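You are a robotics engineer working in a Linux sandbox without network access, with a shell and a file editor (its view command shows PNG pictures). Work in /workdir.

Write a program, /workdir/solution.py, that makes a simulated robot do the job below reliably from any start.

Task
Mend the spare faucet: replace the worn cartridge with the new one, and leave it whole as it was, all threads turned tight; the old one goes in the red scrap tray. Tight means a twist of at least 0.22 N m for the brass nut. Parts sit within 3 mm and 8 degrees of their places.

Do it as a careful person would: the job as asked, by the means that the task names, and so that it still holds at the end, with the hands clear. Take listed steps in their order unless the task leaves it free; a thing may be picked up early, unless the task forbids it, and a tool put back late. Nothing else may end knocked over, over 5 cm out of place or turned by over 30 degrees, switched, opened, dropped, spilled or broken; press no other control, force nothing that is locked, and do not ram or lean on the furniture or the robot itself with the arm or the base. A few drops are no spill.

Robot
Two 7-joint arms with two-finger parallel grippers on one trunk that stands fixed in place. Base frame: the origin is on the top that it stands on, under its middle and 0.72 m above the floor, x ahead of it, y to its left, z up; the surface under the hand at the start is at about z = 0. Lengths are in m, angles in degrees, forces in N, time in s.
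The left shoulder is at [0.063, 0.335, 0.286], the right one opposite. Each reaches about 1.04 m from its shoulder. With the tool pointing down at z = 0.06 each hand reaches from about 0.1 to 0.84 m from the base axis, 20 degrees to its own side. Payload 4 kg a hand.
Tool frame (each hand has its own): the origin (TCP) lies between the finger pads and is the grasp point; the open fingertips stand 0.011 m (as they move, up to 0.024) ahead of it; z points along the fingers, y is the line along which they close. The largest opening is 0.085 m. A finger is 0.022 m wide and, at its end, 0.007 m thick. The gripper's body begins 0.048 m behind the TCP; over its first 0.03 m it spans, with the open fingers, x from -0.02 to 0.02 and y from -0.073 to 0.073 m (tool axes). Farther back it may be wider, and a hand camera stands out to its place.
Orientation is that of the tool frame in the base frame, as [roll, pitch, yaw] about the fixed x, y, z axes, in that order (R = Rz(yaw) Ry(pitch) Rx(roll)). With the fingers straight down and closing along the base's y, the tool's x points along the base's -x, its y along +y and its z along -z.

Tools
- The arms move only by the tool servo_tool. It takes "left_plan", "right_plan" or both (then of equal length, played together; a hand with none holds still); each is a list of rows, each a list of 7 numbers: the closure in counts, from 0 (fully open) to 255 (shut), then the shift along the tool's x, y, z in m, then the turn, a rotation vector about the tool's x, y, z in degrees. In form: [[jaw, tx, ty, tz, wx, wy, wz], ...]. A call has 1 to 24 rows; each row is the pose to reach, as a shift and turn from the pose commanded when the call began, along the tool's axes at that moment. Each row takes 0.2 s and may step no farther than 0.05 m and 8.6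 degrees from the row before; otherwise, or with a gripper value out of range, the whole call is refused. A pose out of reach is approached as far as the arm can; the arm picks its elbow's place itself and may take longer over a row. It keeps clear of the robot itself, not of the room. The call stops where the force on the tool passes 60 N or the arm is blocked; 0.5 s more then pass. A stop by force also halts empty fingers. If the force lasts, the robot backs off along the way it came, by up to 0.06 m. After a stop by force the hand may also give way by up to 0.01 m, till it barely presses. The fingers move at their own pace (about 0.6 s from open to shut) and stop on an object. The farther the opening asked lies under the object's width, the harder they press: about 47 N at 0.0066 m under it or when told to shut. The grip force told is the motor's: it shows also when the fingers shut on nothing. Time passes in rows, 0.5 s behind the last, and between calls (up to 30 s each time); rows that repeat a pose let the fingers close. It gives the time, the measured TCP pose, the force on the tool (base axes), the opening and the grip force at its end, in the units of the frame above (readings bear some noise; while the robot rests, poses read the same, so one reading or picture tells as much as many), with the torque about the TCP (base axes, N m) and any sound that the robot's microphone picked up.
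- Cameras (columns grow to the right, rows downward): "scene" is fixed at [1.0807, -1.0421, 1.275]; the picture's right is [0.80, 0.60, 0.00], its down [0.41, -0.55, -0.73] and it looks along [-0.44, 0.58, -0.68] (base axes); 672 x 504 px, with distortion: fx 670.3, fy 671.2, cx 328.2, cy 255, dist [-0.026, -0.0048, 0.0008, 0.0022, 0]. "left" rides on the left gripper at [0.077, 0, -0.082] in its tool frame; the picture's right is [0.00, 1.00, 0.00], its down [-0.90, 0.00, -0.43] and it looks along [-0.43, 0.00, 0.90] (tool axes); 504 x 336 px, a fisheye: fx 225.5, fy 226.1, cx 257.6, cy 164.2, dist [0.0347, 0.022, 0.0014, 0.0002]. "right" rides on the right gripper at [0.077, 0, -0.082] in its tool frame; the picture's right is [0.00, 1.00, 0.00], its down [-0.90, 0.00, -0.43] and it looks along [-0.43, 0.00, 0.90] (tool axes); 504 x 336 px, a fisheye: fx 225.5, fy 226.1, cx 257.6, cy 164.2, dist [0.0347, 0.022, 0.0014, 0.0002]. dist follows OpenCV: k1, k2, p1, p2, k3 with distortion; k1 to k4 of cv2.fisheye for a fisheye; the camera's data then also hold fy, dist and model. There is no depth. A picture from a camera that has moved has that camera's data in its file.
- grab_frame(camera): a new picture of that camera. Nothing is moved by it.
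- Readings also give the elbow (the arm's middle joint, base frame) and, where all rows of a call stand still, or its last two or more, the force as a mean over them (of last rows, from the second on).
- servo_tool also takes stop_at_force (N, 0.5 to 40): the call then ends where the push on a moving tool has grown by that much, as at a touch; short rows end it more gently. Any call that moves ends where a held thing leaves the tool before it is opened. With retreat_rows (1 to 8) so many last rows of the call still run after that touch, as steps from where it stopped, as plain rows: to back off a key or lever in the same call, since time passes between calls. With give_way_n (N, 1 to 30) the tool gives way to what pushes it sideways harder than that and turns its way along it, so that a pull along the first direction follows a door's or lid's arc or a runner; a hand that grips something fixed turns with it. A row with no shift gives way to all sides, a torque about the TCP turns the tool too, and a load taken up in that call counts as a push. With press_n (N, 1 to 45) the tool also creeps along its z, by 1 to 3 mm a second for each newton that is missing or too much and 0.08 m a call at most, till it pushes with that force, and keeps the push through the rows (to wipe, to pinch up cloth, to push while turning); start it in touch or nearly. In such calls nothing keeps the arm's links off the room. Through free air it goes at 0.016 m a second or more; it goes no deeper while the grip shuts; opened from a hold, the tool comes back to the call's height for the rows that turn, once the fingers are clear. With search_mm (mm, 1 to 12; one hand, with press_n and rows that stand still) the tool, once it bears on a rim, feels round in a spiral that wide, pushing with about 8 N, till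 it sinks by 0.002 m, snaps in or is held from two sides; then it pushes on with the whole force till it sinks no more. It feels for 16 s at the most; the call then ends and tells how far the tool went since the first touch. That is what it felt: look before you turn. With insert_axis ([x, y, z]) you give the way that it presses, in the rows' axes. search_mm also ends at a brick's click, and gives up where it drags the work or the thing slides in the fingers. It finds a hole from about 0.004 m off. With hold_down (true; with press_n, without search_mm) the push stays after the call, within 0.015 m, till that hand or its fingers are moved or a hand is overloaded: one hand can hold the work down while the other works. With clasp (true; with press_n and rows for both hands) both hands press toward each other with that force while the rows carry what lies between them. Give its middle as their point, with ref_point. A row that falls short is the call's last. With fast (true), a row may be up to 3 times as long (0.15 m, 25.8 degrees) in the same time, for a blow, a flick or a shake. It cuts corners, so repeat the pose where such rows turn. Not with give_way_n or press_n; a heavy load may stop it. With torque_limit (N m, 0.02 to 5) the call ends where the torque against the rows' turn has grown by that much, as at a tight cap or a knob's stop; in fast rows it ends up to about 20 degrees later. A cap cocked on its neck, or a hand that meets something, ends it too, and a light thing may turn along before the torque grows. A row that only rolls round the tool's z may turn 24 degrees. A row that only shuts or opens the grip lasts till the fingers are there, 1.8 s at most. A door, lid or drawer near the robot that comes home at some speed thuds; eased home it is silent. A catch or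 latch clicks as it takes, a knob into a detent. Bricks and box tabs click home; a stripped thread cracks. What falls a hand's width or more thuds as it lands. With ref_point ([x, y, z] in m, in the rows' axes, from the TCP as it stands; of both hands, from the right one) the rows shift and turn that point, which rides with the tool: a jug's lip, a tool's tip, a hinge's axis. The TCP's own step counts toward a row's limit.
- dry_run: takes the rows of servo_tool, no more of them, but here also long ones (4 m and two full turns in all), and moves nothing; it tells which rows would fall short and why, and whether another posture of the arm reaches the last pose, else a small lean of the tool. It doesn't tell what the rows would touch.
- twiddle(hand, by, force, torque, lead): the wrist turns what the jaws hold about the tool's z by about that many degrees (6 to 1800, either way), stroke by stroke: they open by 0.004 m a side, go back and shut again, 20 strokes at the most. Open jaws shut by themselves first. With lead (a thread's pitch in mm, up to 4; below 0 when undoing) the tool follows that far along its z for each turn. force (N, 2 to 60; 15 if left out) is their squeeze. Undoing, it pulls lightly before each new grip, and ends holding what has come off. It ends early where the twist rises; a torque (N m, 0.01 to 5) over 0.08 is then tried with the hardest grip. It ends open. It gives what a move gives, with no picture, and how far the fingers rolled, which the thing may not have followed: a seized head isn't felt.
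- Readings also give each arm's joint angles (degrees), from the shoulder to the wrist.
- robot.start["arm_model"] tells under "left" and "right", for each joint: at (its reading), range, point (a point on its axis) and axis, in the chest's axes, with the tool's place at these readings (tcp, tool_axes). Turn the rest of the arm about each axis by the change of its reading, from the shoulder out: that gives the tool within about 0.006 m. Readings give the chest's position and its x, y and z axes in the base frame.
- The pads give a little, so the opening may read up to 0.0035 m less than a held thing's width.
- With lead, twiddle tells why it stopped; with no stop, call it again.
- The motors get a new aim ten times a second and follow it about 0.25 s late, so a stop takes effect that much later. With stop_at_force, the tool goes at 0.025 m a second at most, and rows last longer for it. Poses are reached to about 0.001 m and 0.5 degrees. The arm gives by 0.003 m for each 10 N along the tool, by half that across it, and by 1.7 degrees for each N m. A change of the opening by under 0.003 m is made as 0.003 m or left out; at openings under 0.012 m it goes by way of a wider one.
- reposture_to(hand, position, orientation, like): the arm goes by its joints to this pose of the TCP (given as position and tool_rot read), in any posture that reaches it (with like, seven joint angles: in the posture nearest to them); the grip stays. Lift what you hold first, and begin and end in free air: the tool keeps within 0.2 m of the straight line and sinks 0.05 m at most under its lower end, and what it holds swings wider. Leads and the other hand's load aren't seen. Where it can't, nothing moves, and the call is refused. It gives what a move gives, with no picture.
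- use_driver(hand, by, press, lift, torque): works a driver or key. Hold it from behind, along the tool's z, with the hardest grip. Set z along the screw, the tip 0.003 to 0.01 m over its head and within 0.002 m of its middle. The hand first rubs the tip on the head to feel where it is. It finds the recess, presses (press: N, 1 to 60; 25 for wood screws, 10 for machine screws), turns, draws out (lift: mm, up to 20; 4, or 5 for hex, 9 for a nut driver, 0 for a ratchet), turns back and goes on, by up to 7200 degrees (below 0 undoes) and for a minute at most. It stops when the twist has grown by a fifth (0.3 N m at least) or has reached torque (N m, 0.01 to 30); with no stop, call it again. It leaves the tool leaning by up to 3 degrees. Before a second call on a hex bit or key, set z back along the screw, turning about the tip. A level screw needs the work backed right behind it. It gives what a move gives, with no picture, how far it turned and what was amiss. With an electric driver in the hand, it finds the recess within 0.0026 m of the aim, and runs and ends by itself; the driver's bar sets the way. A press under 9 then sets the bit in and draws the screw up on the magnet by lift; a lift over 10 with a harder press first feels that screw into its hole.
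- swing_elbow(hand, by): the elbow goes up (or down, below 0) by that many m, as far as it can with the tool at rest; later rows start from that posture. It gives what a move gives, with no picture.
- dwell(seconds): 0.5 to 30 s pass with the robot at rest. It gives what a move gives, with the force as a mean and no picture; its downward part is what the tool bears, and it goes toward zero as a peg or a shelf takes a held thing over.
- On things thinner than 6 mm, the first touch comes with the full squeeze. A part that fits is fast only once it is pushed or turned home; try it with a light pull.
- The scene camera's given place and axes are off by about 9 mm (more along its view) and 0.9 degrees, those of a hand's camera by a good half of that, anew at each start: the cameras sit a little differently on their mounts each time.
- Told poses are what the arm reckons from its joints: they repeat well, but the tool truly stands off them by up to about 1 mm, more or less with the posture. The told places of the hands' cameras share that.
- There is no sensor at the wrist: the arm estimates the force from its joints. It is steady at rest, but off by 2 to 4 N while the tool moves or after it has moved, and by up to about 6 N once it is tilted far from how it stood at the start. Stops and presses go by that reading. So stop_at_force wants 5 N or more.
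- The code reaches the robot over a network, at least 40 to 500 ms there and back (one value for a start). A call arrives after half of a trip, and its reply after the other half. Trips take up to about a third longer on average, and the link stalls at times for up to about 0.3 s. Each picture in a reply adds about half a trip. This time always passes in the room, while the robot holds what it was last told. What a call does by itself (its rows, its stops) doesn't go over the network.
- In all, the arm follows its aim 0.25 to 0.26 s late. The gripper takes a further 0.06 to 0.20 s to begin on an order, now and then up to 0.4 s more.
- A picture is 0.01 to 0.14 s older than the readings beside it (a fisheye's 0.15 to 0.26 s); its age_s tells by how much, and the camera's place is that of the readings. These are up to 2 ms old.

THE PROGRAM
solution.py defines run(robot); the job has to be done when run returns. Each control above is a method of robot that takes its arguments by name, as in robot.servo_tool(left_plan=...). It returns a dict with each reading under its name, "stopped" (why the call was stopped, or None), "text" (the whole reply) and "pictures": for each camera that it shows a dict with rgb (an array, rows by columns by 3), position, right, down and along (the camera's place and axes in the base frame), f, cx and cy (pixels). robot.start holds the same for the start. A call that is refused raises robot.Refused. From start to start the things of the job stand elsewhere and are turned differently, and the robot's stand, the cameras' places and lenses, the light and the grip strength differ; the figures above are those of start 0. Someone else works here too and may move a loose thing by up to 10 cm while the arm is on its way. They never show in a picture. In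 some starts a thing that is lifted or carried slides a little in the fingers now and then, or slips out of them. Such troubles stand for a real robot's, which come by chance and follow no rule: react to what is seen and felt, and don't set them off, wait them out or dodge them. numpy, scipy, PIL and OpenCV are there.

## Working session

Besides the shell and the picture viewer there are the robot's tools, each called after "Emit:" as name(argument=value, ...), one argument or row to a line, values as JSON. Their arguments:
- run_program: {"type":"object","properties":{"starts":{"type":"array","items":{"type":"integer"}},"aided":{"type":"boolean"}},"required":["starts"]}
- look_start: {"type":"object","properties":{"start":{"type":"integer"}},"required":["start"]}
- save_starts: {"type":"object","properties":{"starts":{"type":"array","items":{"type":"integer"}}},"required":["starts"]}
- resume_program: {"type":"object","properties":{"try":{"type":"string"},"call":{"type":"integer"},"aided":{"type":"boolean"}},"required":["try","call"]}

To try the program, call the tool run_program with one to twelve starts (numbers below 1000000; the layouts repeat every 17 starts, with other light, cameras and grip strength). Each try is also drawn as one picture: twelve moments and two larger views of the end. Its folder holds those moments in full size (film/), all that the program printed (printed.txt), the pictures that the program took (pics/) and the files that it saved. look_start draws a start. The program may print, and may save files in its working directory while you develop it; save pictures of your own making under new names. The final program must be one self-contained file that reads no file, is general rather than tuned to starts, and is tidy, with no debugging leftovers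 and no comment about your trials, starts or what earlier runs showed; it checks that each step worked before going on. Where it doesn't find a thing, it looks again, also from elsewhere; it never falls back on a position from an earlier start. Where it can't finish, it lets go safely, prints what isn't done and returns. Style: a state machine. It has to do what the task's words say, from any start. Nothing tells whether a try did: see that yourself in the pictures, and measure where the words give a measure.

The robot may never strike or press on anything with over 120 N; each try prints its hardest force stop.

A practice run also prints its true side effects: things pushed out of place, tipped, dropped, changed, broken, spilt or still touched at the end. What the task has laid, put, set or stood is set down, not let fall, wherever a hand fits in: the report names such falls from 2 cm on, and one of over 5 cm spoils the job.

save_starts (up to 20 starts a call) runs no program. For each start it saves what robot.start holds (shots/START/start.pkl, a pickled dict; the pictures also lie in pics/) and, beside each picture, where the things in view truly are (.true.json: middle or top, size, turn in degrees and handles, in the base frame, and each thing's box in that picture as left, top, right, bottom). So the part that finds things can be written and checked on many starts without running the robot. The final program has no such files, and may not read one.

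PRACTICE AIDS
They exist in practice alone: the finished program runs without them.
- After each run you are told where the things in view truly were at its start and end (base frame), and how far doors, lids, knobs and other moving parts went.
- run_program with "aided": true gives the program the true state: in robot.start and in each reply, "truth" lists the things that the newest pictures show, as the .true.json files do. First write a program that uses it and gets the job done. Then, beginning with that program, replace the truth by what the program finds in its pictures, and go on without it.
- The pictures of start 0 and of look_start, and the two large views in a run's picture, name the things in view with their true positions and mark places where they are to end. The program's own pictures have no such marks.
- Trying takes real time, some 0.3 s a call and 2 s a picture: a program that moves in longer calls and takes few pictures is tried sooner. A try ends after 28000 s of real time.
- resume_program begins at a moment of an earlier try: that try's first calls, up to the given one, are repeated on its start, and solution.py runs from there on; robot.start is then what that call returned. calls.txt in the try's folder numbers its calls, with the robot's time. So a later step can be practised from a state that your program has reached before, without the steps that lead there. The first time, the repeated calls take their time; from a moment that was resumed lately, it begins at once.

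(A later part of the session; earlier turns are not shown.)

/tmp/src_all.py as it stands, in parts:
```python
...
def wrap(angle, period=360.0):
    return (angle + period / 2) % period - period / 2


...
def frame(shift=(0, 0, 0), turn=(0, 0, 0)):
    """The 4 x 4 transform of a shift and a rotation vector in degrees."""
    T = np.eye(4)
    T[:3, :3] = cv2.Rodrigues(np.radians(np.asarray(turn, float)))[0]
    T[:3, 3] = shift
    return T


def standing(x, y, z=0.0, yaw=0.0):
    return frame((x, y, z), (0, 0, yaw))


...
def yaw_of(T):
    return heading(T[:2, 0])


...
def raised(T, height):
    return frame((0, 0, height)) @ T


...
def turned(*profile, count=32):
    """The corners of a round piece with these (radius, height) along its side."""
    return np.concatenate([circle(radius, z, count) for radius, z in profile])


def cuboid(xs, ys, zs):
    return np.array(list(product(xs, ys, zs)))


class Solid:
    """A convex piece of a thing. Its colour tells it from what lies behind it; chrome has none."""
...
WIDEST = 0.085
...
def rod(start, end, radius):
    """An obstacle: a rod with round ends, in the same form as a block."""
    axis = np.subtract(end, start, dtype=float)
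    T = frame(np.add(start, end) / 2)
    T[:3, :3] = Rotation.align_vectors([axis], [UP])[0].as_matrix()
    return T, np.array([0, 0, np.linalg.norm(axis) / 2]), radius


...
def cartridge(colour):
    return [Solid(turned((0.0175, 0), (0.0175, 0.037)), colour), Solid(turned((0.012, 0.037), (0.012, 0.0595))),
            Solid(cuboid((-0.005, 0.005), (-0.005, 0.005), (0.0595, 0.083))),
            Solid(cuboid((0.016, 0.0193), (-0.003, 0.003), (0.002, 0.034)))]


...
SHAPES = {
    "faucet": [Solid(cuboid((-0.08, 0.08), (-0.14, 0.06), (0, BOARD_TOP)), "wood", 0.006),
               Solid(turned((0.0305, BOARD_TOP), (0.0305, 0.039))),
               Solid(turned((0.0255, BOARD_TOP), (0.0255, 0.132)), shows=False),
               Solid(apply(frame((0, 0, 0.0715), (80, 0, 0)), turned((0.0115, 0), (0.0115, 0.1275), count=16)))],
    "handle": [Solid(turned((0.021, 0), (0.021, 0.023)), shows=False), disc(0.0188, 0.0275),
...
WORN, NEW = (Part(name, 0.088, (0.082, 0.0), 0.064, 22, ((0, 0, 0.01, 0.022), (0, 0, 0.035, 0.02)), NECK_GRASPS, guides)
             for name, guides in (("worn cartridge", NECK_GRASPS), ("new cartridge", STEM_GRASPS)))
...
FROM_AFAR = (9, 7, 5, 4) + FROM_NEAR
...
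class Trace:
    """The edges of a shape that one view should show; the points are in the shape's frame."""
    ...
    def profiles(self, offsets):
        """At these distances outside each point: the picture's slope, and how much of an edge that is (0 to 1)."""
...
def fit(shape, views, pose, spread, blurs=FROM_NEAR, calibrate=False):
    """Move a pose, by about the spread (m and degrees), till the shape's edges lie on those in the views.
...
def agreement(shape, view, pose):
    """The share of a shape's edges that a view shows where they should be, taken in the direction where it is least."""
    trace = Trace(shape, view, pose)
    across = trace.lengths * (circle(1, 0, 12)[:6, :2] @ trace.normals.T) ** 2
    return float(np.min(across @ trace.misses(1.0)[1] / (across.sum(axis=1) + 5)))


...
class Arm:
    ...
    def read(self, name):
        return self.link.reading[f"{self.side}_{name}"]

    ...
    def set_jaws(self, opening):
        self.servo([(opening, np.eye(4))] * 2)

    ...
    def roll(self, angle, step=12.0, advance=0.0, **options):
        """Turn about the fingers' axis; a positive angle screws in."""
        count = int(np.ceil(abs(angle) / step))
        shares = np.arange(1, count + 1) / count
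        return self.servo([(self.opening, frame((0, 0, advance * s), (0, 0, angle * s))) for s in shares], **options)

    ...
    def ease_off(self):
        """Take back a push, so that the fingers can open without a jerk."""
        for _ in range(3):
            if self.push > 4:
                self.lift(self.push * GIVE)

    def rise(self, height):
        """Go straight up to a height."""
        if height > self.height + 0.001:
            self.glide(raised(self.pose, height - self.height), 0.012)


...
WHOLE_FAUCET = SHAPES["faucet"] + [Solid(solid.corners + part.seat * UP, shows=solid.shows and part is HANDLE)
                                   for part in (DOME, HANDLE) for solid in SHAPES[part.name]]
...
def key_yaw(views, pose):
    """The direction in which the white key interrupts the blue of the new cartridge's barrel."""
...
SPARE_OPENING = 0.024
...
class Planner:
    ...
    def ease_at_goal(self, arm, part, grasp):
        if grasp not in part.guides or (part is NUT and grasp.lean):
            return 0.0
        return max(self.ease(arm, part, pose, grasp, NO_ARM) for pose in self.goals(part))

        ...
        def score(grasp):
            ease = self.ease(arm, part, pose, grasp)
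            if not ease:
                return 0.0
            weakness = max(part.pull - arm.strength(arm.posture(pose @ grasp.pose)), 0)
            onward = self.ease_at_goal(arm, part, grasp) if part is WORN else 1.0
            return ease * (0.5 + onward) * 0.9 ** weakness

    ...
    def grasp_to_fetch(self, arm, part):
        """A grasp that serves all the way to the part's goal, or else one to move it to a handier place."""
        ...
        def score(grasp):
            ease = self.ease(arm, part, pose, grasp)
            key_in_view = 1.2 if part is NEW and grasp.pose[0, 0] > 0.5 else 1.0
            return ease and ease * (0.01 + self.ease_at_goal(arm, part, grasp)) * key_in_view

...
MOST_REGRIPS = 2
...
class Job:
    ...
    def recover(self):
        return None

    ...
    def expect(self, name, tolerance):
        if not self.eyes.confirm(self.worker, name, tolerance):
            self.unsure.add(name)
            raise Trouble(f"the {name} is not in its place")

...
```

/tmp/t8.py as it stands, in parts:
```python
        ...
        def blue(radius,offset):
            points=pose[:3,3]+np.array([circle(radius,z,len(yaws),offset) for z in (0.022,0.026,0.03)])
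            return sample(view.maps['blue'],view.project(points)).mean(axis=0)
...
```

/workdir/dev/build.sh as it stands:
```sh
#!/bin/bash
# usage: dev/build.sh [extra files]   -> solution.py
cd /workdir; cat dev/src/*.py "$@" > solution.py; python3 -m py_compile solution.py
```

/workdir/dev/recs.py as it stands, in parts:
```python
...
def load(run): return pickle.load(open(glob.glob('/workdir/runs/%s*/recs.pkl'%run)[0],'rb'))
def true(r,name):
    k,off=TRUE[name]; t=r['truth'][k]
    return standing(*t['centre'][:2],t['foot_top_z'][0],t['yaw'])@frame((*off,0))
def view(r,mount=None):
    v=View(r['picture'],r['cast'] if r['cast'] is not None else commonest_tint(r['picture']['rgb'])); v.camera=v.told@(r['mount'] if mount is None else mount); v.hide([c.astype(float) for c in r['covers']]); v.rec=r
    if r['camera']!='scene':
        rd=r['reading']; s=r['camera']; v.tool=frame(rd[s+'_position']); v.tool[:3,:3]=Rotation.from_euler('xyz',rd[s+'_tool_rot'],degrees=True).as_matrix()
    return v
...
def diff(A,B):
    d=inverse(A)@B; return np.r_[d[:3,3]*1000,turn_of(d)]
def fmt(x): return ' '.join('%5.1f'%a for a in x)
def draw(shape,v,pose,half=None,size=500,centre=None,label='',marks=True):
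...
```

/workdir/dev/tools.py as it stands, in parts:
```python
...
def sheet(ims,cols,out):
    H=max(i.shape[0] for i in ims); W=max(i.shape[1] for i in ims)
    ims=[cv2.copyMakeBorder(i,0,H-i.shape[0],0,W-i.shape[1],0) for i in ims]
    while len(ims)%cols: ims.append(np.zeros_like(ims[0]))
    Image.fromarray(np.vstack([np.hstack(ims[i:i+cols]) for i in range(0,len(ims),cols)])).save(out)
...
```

```bash
cd /workdir; cat > /tmp/d1.py <<'E'
import sys; sys.path.insert(0,'/workdir/dev')
from recs import *
ims=[]
for run in ('034_start138','034_start142'):
    R=load(run); F=R[11]['things']['faucet']; M=R[11]['mount']; print(run,fmt(diff(np.eye(4),M)))
    for k in range(7,22):
        if k>=len(R) or 'faucet' not in R[k]['subjects']: continue
        v=view(R[k],M); P=fit(SHAPES['faucet'],[v],F,(0.003,0.003,0,0,0,2)); Q=fit(WHOLE_FAUCET,[v],F,(0.003,0.003,0,0,0,2))
        print(k,fmt(diff(F,P)[[0,1,5]]),'| whole',fmt(diff(F,Q)[[0,1,5]]),'| in tool',fmt((v.tool[:3,:3].T@(P-F)[:3,3])[:2]*1000),'az %.0f z %.3f'%(wrap(yaw_of(v.tool)-yaw_of(F)),v.tool[2,3]),'%.2f'%R[k]['picture']['age_s'])
        if run.endswith('138') and k in(9,14): ims.append(draw(SHAPES['faucet'],v,F,size=750))
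sheet(ims,2,'/tmp/a.png')
E
python3 /tmp/d1.py; sed -n 18,60p runs/034_start138/log.txt | cut -c1-150
```

```text
034_start138   1.0   1.3  -2.5  -0.0   0.4   0.2
7   0.1  -0.1   0.2 | whole   0.2   0.1   0.0 | in tool   0.1   0.1 az 8 z 0.250 0.17
8   0.7  -0.2   0.4 | whole   0.1  -0.2  -0.2 | in tool  -0.3   0.7 az 98 z 0.250 0.19
9  -0.1  -0.1  -0.1 | whole  -0.0  -0.0  -0.1 | in tool   0.1  -0.1 az -172 z 0.250 0.20
10   0.2  -0.0   0.2 | whole  -0.2   0.5   0.4 | in tool   0.0  -0.2 az -82 z 0.250 0.19
11   0.2  -1.4  -0.1 | whole   0.1  -1.5  -0.2 | in tool  -1.4  -0.4 az 116 z 0.225 0.20
12   0.3  -1.5  -0.2 | whole   0.2  -1.6  -0.2 | in tool  -1.5  -0.4 az 116 z 0.225 0.18
13   0.9  -1.2  -0.8 | whole   1.0  -1.2  -0.7 | in tool  -1.4  -0.5 az 146 z 0.225 0.20
14   0.2  -1.9  -0.2 | whole   0.0  -1.9  -0.1 | in tool  -1.8   0.6 az 75 z 0.221 0.18
034_start142  -0.7   0.4  -9.1  -0.0   0.3   0.1
7  -0.2  -0.2   0.4 | whole  -0.5  -0.0   0.3 | in tool  -0.3  -0.1 az 62 z 0.250 0.21
8   0.2  -0.3  -0.4 | whole   0.6  -0.4  -0.5 | in tool  -0.3  -0.2 az 152 z 0.250 0.21
9   0.1  -0.4  -0.1 | whole   0.0  -0.1  -0.1 | in tool   0.3  -0.3 az -118 z 0.250 0.21
10  -0.2  -0.7   0.3 | whole  -0.1  -0.5   0.2 | in tool   0.1   0.7 az -28 z 0.250 0.23
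11  -0.3  -0.6  -0.2 | whole  -0.7  -0.6  -0.1 | in tool   0.1  -0.6 az 168 z 0.225 0.21
12  -0.3  -0.6  -0.1 | whole  -0.8  -0.7  -0.0 | in tool   0.1  -0.6 az 168 z 0.225 0.24
13   0.1  -0.6  -0.7 | whole   1.1  -1.0  -1.0 | in tool   0.1  -0.6 az -163 z 0.225 0.21
14  -0.4  -1.2  -0.1 | whole  -0.7  -1.3  -0.1 | in tool  -1.3  -0.1 az 75 z 0.221 0.21
16   0.1   0.1  -0.5 | whole  -0.5   0.3  -0.3 | in tool  -0.1   0.1 az -162 z 0.225 0.24
17  -0.1  -0.2  -0.2 | whole   0.2  -0.1  -0.2 | in tool  -0.2   0.0 az 60 z 0.214 0.22
19   0.4   0.4  -0.6 | whole   0.1   0.4  -0.6 | in tool  -0.5   0.2 az -162 z 0.225 0.23
20   0.6  -0.2  -0.2 | whole  -0.4  -0.2  -0.1 | in tool  -0.5   0.5 az 120 z 0.219 0.24
21   0.5   0.6  -0.3 | whole   1.2   0.5  -0.3 | in tool  -0.1   0.8 az 150 z 0.223 0.23
  88.3   confirm faucet True err[0.4 -0.5 0.0|0.0] ag 0.77 rec 11
  94.6      #26 repos l  [0.296, -0.0529, 0.2201] az 64.1 F [0.0, 1.0, 2.0] Mz 0.08 w 0.0853  
  96.2      #27 repos l  [0.2965, -0.0522, 0.1318] az 64.0 F [-0.0, -1.0, 4.0] Mz -0.25 w 0.0853  
  96.2   confirm faucet True err[0.4 -0.5 0.0|0.0] ag 0.76 rec 12
  98.2      #29 servo l  [0.2636, -0.1181, 0.0795] az 63.8 F [-0.0, -0.0, 2.0] Mz -0.23 w 0.0853  
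  99.6      #30 servo l  [0.2644, -0.119, 0.0571] az 64.2 F [-2.0, -1.0, 2.0] Mz 0.03 w 0.0853  
 101.3      #31 servo l {'stop_at_force': 8} [0.2655, -0.1186, 0.049] az 64.2 F [-1.0, -0.0, 3.0] Mz -0.02 w 0.0853  stopped in row 6 (left hand): the
 103.9      #32 servo l {'press_n': 38} [0.2652, -0.1186, 0.0489] az 64.0 F [-1.0, 7.0, 38.0] Mz -0.02 w 0.0856  
 103.9 TAKE_OFF cpu 4
 106.2      #33 repos r  [0.2473, -0.1523, 0.2253] az 59.8 F [-2.0, 2.0, -0.0] Mz -0.09 w 0.0853  
 106.2   confirm faucet True err[-0.6 -0.5 0.0|0.0] ag 0.73 rec 13
 108.1      #35 servo r  [0.2476, -0.1528, 0.2256] az 59.8 F [-0.0, 2.0, -1.0] Mz -0.09 w 0.0  
 110.4      #36 servo r {'stop_at_force': 7} [0.2474, -0.1527, 0.2062] az 59.8 F [-0.0, -0.0, 1.0] Mz -0.12 w 0.0  stopped in row 9 (right hand): the 
 110.4   top handle 0.2062 was 0.0000
 112.0      #37 servo r  [0.247, -0.1524, 0.2249] az 59.8 F [1.0, -0.0, 1.0] Mz -0.2 w 0.0  
 112.0 PULL_OFF cpu 4
 113.8      #38 servo r  [0.2469, -0.1524, 0.2249] az 59.8 F [1.0, -0.0, 1.0] Mz -0.2 w 0.0847  
 118.2      #39 repos r  [0.2475, -0.1526, 0.2211] az -11.1 F [-1.0, 1.0, 1.0] Mz 0.01 w 0.0847  
 118.2   confirm faucet False err[-0.6 -0.5 0.0|0.0] ag 0.71 rec 14
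 118.2   TROUBLE the faucet is not in its place
 118.2 RECOVER cpu 4
```

View /tmp/a.png

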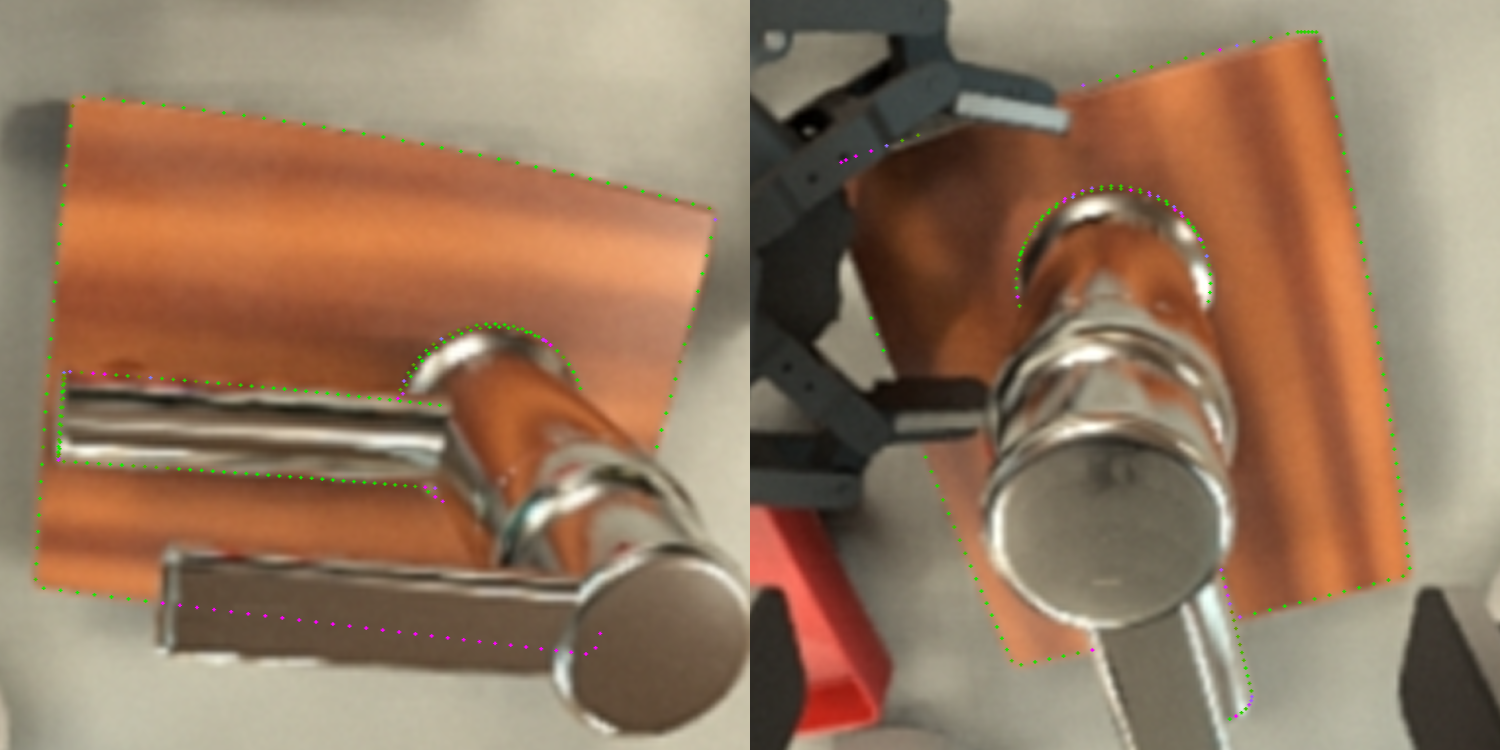

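```bash
cd /workdir; cat > /tmp/d1.py <<'E'
import sys; sys.path.insert(0,'/workdir/dev')
from recs import *
R=load('034_start142'); S=SHAPES['new cartridge']; ims=[]
for ks in ((27,28),(27,28,29),(31,32,33,34),(31,32),(32,33),(33,34),(37,38,39,40),(43,44,45,46),(49,50,51,52),(55,56,57,58)):
    V=[view(R[k]) for k in ks]; T=true(R[ks[0]],'new cartridge'); out=[]
    for dz in (-0.002,0.004):
        P=fit(S[:1],V,raised(T,dz)@standing(0.003,0.002),(0.004,0.004,0.003,0,0,0),FROM_AFAR); y=key_yaw(V,P)
        Q=fit(S,V,standing(*P[:3,3],y),(0.002,0.002,0.003,0,0,4)); out.append(fmt(diff(T,P)[:3])+' key %4.0f '%wrap(y-yaw_of(T))+fmt(diff(T,Q)[[0,1,2,5]]))
    print(ks[0],len(ks),' | '.join(out))
for k in (27,28,31,32,33,34): ims.append(draw(S,view(R[k]),true(R[k],'new cartridge'),size=400))
sheet(ims,3,'/tmp/a.png')
E
python3 /tmp/d1.py; tail -22 runs/034_start142/log.txt | cut -c1-200
```

```text
27 2  -0.0   1.1   4.0 key    0  -0.4   1.1   1.6   1.5 |  -0.1   1.1   4.0 key    0  -0.4   1.1   1.6   1.5
27 3   0.2   1.0   3.7 key    0  -0.1   1.3   1.5   1.1 |   0.2   1.0   3.8 key    0  -0.1   1.3   1.5   1.1
31 4  -0.7  -0.2   4.1 key    2  -0.6  -0.2   1.3   3.4 |  -0.7  -0.2   4.1 key    2  -0.6  -0.2   1.3   3.4
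31 2  -1.3   0.0   3.8 key    2  -1.4   0.2   2.0   0.9 |  -1.3   0.0   3.8 key    2  -1.4   0.2   2.1   0.9
32 2  -0.8  -0.9   3.9 key  -94  -0.9  -0.8   1.6 -94.8 |  -0.8  -0.9   3.9 key  -94  -0.9  -0.8   1.6 -94.7
33 2   0.1  -0.4   4.0 key  -13   0.1  -0.3   1.0  -1.5 |   0.0  -0.5   4.1 key  -13   0.1  -0.3   1.0  -1.5
37 4  -0.9   0.6   3.9 key    2  -0.8   0.5   1.3   3.3 |  -0.9   0.6   3.9 key    2  -0.8   0.5   1.3   3.3
43 4  -1.0  -0.1   3.9 key    3  -0.7  -0.0   1.1   3.9 |  -1.0  -0.1   4.0 key    3  -0.7  -0.0   1.0   3.9
49 4  -0.7   0.3   3.7 key    3  -0.3   0.2   1.0   3.7 |  -0.7   0.3   3.7 key    3  -0.3   0.2   1.0   3.7
55 4  -0.4   0.1   3.6 key    2  -0.1  -0.0   0.8   4.4 |  -0.4   0.0   3.6 key    2  -0.1  -0.0   0.8   4.4
4346.2      #1866 repos r  [0.3599, -0.1099, 0.2202] az -89.9 F [-0.0, 1.0, -1.0] Mz 0.08 w 0.0851  
4351.7      #1867 repos r  [0.4399, -0.03, 0.2194] az -0.3 F [1.0, 0.0, -0.0] Mz 0.16 w 0.0851  
4353.4      #1868 repos r  [0.4399, -0.0301, 0.1197] az 0.2 F [-0.0, 1.0, 1.0] Mz 0.11 w 0.0851  
4355.7      #1870 repos r  [0.4397, -0.0299, 0.2199] az 0.2 F [0.0, 0.0, 0.0] Mz 0.07 w 0.0851  
4360.5      #1871 repos r  [0.3598, 0.0498, 0.2197] az 89.8 F [1.0, 1.0, 1.0] Mz -0.02 w 0.0851  
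4362.3      #1872 repos r  [0.3598, 0.0498, 0.1195] az 89.8 F [0.0, 2.0, 1.0] Mz 0.02 w 0.0851  
4364.6      #1874 repos r  [0.36, 0.0501, 0.2208] az 89.8 F [-1.0, 2.0, 0.0] Mz 0.04 w 0.0851  
4370.1      #1875 repos r  [0.2805, -0.0305, 0.2196] az 179.8 F [0.0, 0.0, -0.0] Mz 0.22 w 0.0851  
4372.1      #1876 repos r  [0.2798, -0.0303, 0.1194] az -179.9 F [-1.0, 2.0, 1.0] Mz 0.12 w 0.0851  
4372.1   locate new cartridge 4 err[0.6 0.5 4.0|1.6] ag 0.48 0.60 0.57 0.34 rec 323
4374.8      #1878 repos r  [0.2795, -0.0306, 0.2202] az -179.8 F [0.0, 2.0, 0.0] Mz 0.08 w 0.0851  
4381.2      #1879 repos r  [0.3602, -0.0305, 0.2196] az 62.5 F [-1.0, 1.0, -0.0] Mz 0.11 w 0.0851  
4382.9      #1880 repos r  [0.3604, -0.0309, 0.1587] az 62.6 F [-1.0, 1.0, 0.0] Mz 0.19 w 0.0851  
4382.9   confirm new cartridge True err[0.6 0.5 4.0|1.6] ag 0.64 rec 323
4384.9      #1882 servo r  [0.3605, -0.0307, 0.1591] az 62.6 F [-1.0, 1.0, 0.0] Mz 0.2 w 0.0337  
4387.1      #1883 servo r  [0.3615, -0.0296, 0.1285] az 62.6 F [2.0, 3.0, 2.0] Mz 0.06 w 0.0337  
4388.7      #1884 servo r  [0.3605, -0.0306, 0.1287] az 62.6 F [1.0, 2.0, 1.0] Mz 0.14 w 0.0337  
4392.4      #1885 servo r {'stop_at_force': 10} [0.3606, -0.0306, 0.0892] az 62.5 F [-1.0, 1.0, 1.0] Mz 0.14 w 0.0337  
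4393.9      #1886 servo r  [0.3606, -0.0305, 0.0894] az 62.5 F [-1.0, 1.0, 1.0] Mz 0.14 w 0.01  
4396.2      #1887 servo r  [0.3604, -0.0315, 0.1582] az 62.5 F [-0.0, 2.0, 0.0] Mz -0.07 w 0.0  stopped in row 9 (right hand): the held thing left the tool; the commanded pose is now the measured one
4396.2   TROUBLE the right arm was stopped: stopped in row 9 (right hand): the held thing left the tool; the commanded pose is now the measured one
4396.2 GIVE_UP cpu 64
```

View /tmp/a.png

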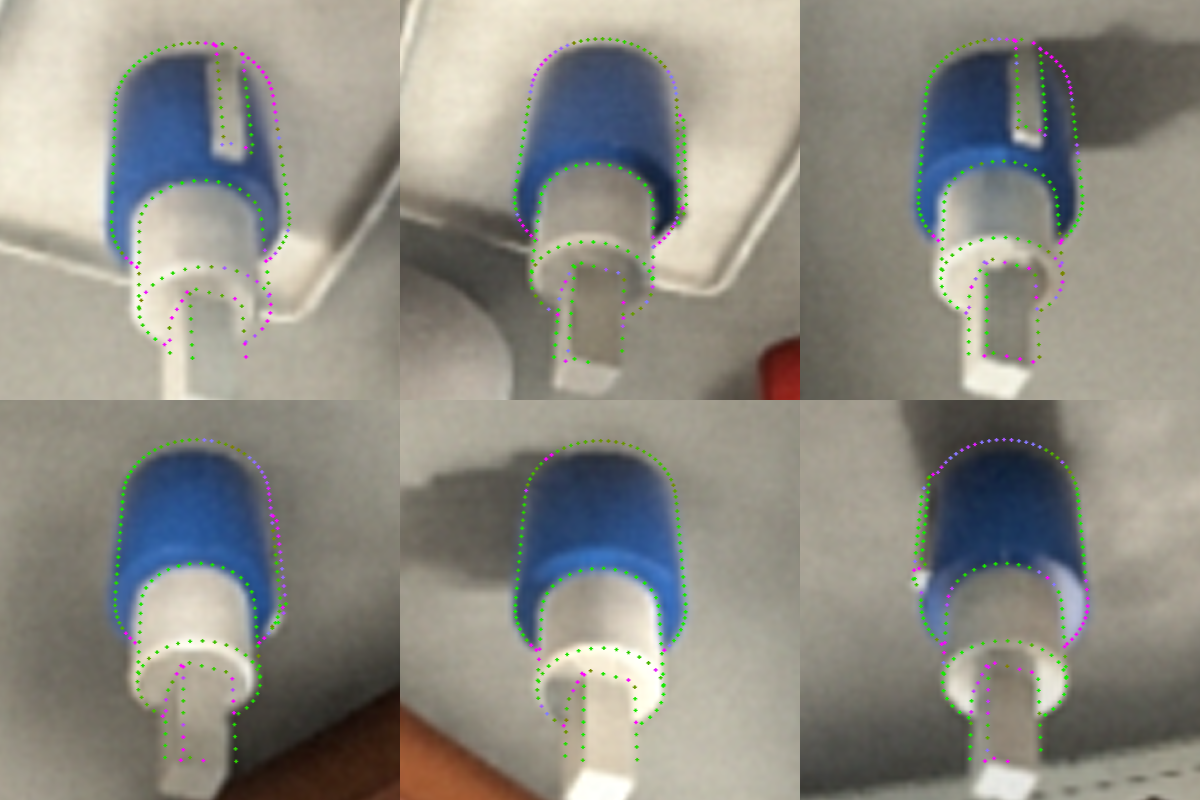

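```bash
cd /workdir; cat >> dev/recs.py <<'E'
def strength(shape,v,pose):
    t=Trace(shape,v,pose)
    if not len(t.points): return 0
    return t.lengths@t.profiles(np.zeros(1))[1][:,0]/(t.lengths.sum()+10)
def tune(p,keys,score,steps=(0.001,0.0005,0.00025),rounds=1):
    p=dict(p); best=score(p)
    for st in steps:
        for _ in range(rounds):
            for k in keys:
                for sg in(1,-1):
                    while True:
                        q=dict(p); q[k]+=sg*st
                        try: s=score(q)
                        except Exception as e: break
                        if s<=best: break
                        p,best=q,s
    print('%.3f'%best,{k:round(p[k],4) for k in keys}); return p
E
cat > /tmp/d1.py <<'E'
import sys; sys.path.insert(0,'/workdir/dev')
from recs import *
import src_all
R=load('034_start142'); src_all.FAIR_SLOPE=0.1
def cart(p): return [Solid(turned((p['r'],p['b']),(p['r'],p['z'])),'blue'),Solid(turned((p['n'],p['z']),(p['n'],p['nz']))),Solid(cuboid((-p['s'],p['s']),(-p['s'],p['s']),(p['nz'],p['t']))),Solid(cuboid((0.016,p['k']),(-p['kw'],p['kw']),(p['k0'],p['k1'])))]
p=dict(r=0.0175,b=0.003,z=0.037,n=0.012,nz=0.0595,s=0.005,t=0.083,k=0.0193,kw=0.003,k0=0.003,k1=0.034)
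V=[]
for k in (27,28,29,30,31,32,33,34,35,43,44,45,46,47,55,56,57,58,59):
    v=view(R[k]); v.T=true(R[k],'new cartridge'); V.append(v)
for _ in range(2):
    for v in V:
        Q=fit(cart(p),[v],v.T,(0.002,0.002,0,0,0,1)); d=(Q-v.T)[:3,3]; y=v.tool[:3,1]; v.P=frame(-(d-y*(d@y))*0.6)@Q
    def sc(p):
        S=cart(p); return np.mean([strength(S,v,v.P) for v in V])
    p=tune(p,list(p),sc)
src_all.FAIR_SLOPE=0.05
S=cart(p)
for ks in ((27,28),(27,28,29),(31,32,33,34),(31,32),(32,33),(33,34),(37,38,39,40),(43,44,45,46),(49,50,51,52),(55,56,57,58)):
    V=[view(R[k]) for k in ks]; T=true(R[ks[0]],'new cartridge'); out=[]
    for dz in (0.002,):
        P=fit(S[:1],V,raised(T,dz)@standing(0.003,0.002),(0.004,0.004,0.003,0,0,0),FROM_AFAR); y=key_yaw(V,P)
        Q=fit(S,V,standing(*P[:3,3],y),(0.002,0.002,0.003,0,0,4)); out.append(fmt(diff(T,P)[:3])+' key %4.0f '%wrap(y-yaw_of(T))+fmt(diff(T,Q)[[0,1,2,5]]))
    print(ks[0],len(ks),' | '.join(out),['%.2f'%agreement(S,v,Q) for v in V])
E
python3 /tmp/d1.py
```

```text
0.477 {'r': 0.017, 'b': 0.0033, 'z': 0.038, 'n': 0.0123, 'nz': 0.0582, 's': 0.0045, 't': 0.0828, 'k': 0.0175, 'kw': 0.0033, 'k0': 0.0035, 'k1': 0.033}
0.480 {'r': 0.017, 'b': 0.0033, 'z': 0.0377, 'n': 0.0123, 'nz': 0.0582, 's': 0.0048, 't': 0.0828, 'k': 0.0165, 'kw': 0.0038, 'k0': 0.007, 'k1': 0.0338}
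27 2  -0.2   1.3   0.4 key    0  -0.5   1.3   0.5  -3.1 ['0.60', '0.65']
27 3   0.1   1.4   0.7 key    0   0.1   1.3   0.6  -1.7 ['0.59', '0.64', '0.60']
31 4  -0.9  -0.1   0.3 key    2  -0.7   0.0   0.6   0.3 ['0.63', '0.73', '0.72', '0.58']
31 2  -1.4   0.3   0.3 key   -1  -1.4   0.5   0.6  -2.7 ['0.68', '0.73']
32 2  -1.1  -0.7   0.6 key  -94  -0.9  -0.6   0.8 -91.5 ['0.74', '0.75']
33 2  -0.1  -0.4   0.6 key  -13   0.1  -0.3   0.6  -1.8 ['0.74', '0.60']
37 4  -1.0   0.7   0.1 key   -1  -0.9   0.7   0.5   0.6 ['0.66', '0.75', '0.74', '0.57']
43 4  -1.0  -0.0   0.2 key    3  -0.8   0.1   0.4   2.2 ['0.63', '0.74', '0.74', '0.63']
49 4  -0.7   0.4   0.1 key    0  -0.5   0.4   0.3   2.2 ['0.67', '0.74', '0.77', '0.61']
55 4  -0.4   0.2  -0.1 key    2  -0.3   0.1   0.3   3.5 ['0.69', '0.73', '0.75', '0.63']
```

```bash
cd /workdir; cat > dev/ed.py <<'E'
def sub(f,*pairs):
    p='/workdir/dev/src/'+f if not f.startswith('/') else f
    import glob
    if not f.startswith('/'): p,=glob.glob(p+'*')
    s=open(p).read()
    for a,b in zip(pairs[::2],pairs[1::2]):
        if isinstance(a,tuple):
            i=s.index(a[0]); j=s.index(a[1],i+1) if a[1] else len(s); s=s[:i]+b+s[j:]
        else:
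            assert s.count(a)==1,(s.count(a),a); s=s.replace(a,b)
    open(p,'w').write(s)
E
cat > /tmp/e.py <<'E'
import sys; sys.path.insert(0,'/workdir/dev')
from ed import sub
sub('20_',('def cartridge(colour):','# Upright chrome'),'''def cartridge(colour):
    return [Solid(turned((0.017, 0.003), (0.017, 0.0378)), colour), Solid(turned((0.0122, 0.0378), (0.0122, 0.0585))),
            Solid(cuboid((-0.0048, 0.0048), (-0.0048, 0.0048), (0.0585, 0.0828))),
            Solid(cuboid((0.016, 0.019), (-0.003, 0.003), (0.0035, 0.0335)))]


''','rod((0, 0, 0.03), (0, 0, 0.118), 0.027)','rod((0, 0, 0.03), (0, 0, 0.11), 0.027)')
sub('70_','"new cartridge": (0.12, 0.08, (0.004, 0.004, 0, 0, 0, 4), 0.25)','"new cartridge": (0.12, 0.07, (0.004, 0.004, 0.003, 0, 0, 4), 0.33)',
'''    """The direction in which the white key interrupts the blue of the new cartridge's barrel."""''','''    """The direction in which the white key interrupts the blue of the new cartridge's barrel, and whether it shows."""''',
'''    blue = (total + 0.003) / (weights + 0.005)
    return float(yaws[np.argmin(sum(np.roll(blue, k) for k in range(-2, 3)))])
''','''    blue = np.mean([np.roll((total + 0.003) / (weights + 0.005), k) for k in range(-2, 3)], axis=0)
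    return float(yaws[blue.argmin()]), blue.min() < 0.4
''','''        self.casts, self.mounts = {}, {}
''','''        self.casts, self.mounts = {}, {}
        self.saw_key = False
''','''                pose = standing(*pose[:3, 3], key_yaw(views, pose))
''','''                yaw, self.saw_key = key_yaw(views, pose)
                pose = standing(*pose[:3, 3], yaw)
''')
sub('80_','''    def grasp_to_fetch(self, arm, part):''','''    def grasp_to_fetch(self, arm, part, is_known):''',
'''for grasp in {*part.grasps, *part.guides}]''','''for grasp in part.grasps + (part.guides if is_known and part is NEW else [])]''',
'''        if not self.ease_at_goal(arm, part, grasp):
            return None''','''        if not (arm.held.is_true and self.ease_at_goal(arm, part, grasp)):
            return None''')
sub('90_','grasp_to_fetch(worker, part)','grasp_to_fetch(worker, part, self.eyes.saw_key)',
'''        if self.goal is None:
            self.troubles += 1
            return self.park
''','''        if self.goal is None:
            self.regrips += 1
            return self.park if self.regrips <= MOST_REGRIPS + 3 else self.give_up
''','self.expect("faucet", 0.0018)','self.expect("faucet", 0.003)','''        self.expect("faucet", 0.003)
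        holder.glide''','''        self.expect("faucet", 0.004)
        holder.glide''',
'''        self.to_place.remove(WORN)
        return self.decide
''','''        self.to_place.remove(WORN)
        self.unsure.add("faucet")
        return self.decide
''',
('    def recover(self):','    def give_up'),'''    def recover(self):
        """Get the hands out of touch, and note what is no longer sure."""
        worker = self.worker
        if worker.held and abs(worker.width - worker.held.grasp.width) > 0.003:
            return None
        worker.ease_off()
        if not worker.held:
            worker.set_jaws(min(worker.width + SPARE_OPENING, WIDEST))
        worker.rise(min(worker.height + 0.07, 0.225))
        return self.decide if self.hold is None else self.release_board

''','MOST_TROUBLES = 25','MOST_TROUBLES = 5')
E
python3 /tmp/e.py; dev/build.sh dev/debug.py
```

```text
(no output)
```

Emit:
run_program(
  starts=[138,142,136,143],
  aided=true,
)

```text
start 138: the program ran to its end; ended at 1033 s after 477 calls; force stops 0; side effects: none; picture: runs/035_start138/film.png
truly, at the start (base frame, m): spare faucet body middle [0.208, -0.155, 0.066], turned -86.0 degrees; new cartridge middle [0.171, 0.217, 0.045], turned -104.0 degrees; chrome dome middle [0.248, -0.153, 0.143], turned -86.0 degrees; chrome handle middle [0.212, -0.155, 0.173], turned -86.0 degrees; fct scrap top [0.136, 0.059, 0.004], turned -85.0 degrees; faucet leaflet middle [0.494, 0.084, 0.133], turned -105.0 degrees
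truly, at the end (base frame, m): spare faucet body middle [0.208, -0.157, 0.066], turned -87.0 degrees; new cartridge middle [0.248, -0.156, 0.129], turned -86.0 degrees; chrome dome middle [0.248, -0.155, 0.143], turned -86.0 degrees; chrome handle middle [0.213, -0.157, 0.173], turned -86.0 degrees; worn cartridge middle [0.14, 0.062, 0.045], turned 141.0 degrees; fct scrap top [0.136, 0.059, 0.004], turned -85.0 degrees
take_off: the faucet is not in its place
The faucet is mended.
t 1033 calls 477 cpu 11 worker right troubles 1

start 142: the program ran to its end; ended at 1050 s after 436 calls; force stops 0; side effects: none; picture: runs/035_start142/film.png
truly, at the start (base frame, m): spare faucet body middle [0.227, -0.124, 0.066], turned -137.0 degrees; new cartridge middle [0.189, 0.321, 0.045], turned -78.0 degrees; chrome dome middle [0.254, -0.153, 0.143], turned -137.0 degrees; chrome handle middle [0.23, -0.127, 0.173], turned -137.0 degrees; fct scrap top [0.155, 0.144, 0.004], turned -36.0 degrees; faucet leaflet middle [0.547, -0.01, 0.133], turned -76.0 degrees; red scrap tray middle [0.155, 0.144, 0.018], turned -36.0 degrees
truly, at the end (base frame, m): spare faucet body middle [0.227, -0.127, 0.066], turned -138.0 degrees; new cartridge middle [0.253, -0.157, 0.129], turned -138.0 degrees; chrome dome middle [0.254, -0.156, 0.143], turned -138.0 degrees; chrome handle middle [0.232, -0.129, 0.173], turned -140.0 degrees; worn cartridge middle [0.149, 0.14, 0.045], turned 152.0 degrees; fct scrap top [0.155, 0.144, 0.004], turned -36.0 degrees
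The faucet is mended.
t 1050 calls 436 cpu 10 worker right troubles 0

start 136: the program ran to its end; ended at 169 s after 85 calls; force stops 0; side effects: fct lever is still touched; picture: runs/035_start136/film.png
truly, at the start (base frame, m): spare faucet body middle [0.559, -0.135, 0.066], turned -25.0 degrees; new cartridge middle [0.165, -0.122, 0.045], turned 6.0 degrees; chrome dome middle [0.576, -0.098, 0.143], turned -25.0 degrees; chrome handle middle [0.561, -0.13, 0.173], turned -25.0 degrees; fct scrap top [0.343, -0.167, 0.004], turned 87.0 degrees; faucet leaflet middle [0.364, 0.235, 0.133], turned -20.0 degrees; red scrap tray middle [0.343, -0.167, 0.018], turned 87.0 degrees
truly, at the end (base frame, m): spare faucet body middle [0.56, -0.135, 0.066], turned -25.0 degrees; new cartridge middle [0.165, -0.122, 0.045], turned 6.0 degrees; chrome dome middle [0.577, -0.099, 0.143], turned -25.0 degrees; chrome handle middle [0.402, -0.1, 0.311], turned -25.0 degrees; worn cartridge middle [0.578, -0.1, 0.129], turned -25.0 degrees; fct scrap top [0.343, -0.167, 0.004], turned 87.0 degrees; red scrap tray middle [0.343, -0.167, 0.018], turned 87.0 degrees; faucet leaflet middle [0.364, 0.235, 0.133], turned -20.0 degrees; pine drawer box middle [0.58, 0.77, 0.179], turned 0.0 degrees; white spares tray middle [0.164, -0.123, 0.006], turned 6.0 degrees
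truly, parts that move: first nail slides from 0 (shut) to 17 (open) mm: 0 at the start, 0 to 0 on the way, 0 at the end
park: the right arm has no free way
park: the right arm has no free way
park: the right arm has no free way
park: the right arm has no free way
park: the right arm has no free way
t 168 calls 65 cpu 5 worker right troubles 5

start 143: the program ran to its end; ended at 142 s after 57 calls; force stops 0; side effects: fct body is still touched; picture: runs/035_start143/film.png
truly, at the start (base frame, m): spare faucet body middle [0.334, 0.098, 0.066], turned 166.0 degrees; new cartridge middle [0.752, 0.124, 0.045], turned 159.0 degrees; chrome dome middle [0.325, 0.059, 0.143], turned 166.0 degrees; chrome handle middle [0.333, 0.094, 0.173], turned 166.0 degrees; fct scrap top [0.552, 0.144, 0.004], turned -33.0 degrees; faucet leaflet middle [0.552, -0.198, 0.133], turned 176.0 degrees; red scrap tray middle [0.552, 0.144, 0.018], turned -33.0 degrees
truly, at the end (base frame, m): spare faucet body middle [0.335, 0.099, 0.066], turned 166.0 degrees; new cartridge middle [0.752, 0.124, 0.045], turned 159.0 degrees; chrome dome middle [0.325, 0.06, 0.143], turned 166.0 degrees; chrome handle middle [0.077, -0.044, 0.021], turned -171.0 degrees; worn cartridge middle [0.324, 0.06, 0.129], turned 166.0 degrees; fct scrap top [0.552, 0.144, 0.004], turned -33.0 degrees; red scrap tray middle [0.552, 0.144, 0.018], turned -33.0 degrees; faucet leaflet middle [0.552, -0.198, 0.133], turned 176.0 degrees; white spares tray middle [0.753, 0.123, 0.006], turned 159.0 degrees
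park: the left arm was stopped: stopped (left hand): the held thing left the tool; the commanded pose is now the measured one
t 142 calls 57 cpu 4 worker left troubles 1
```

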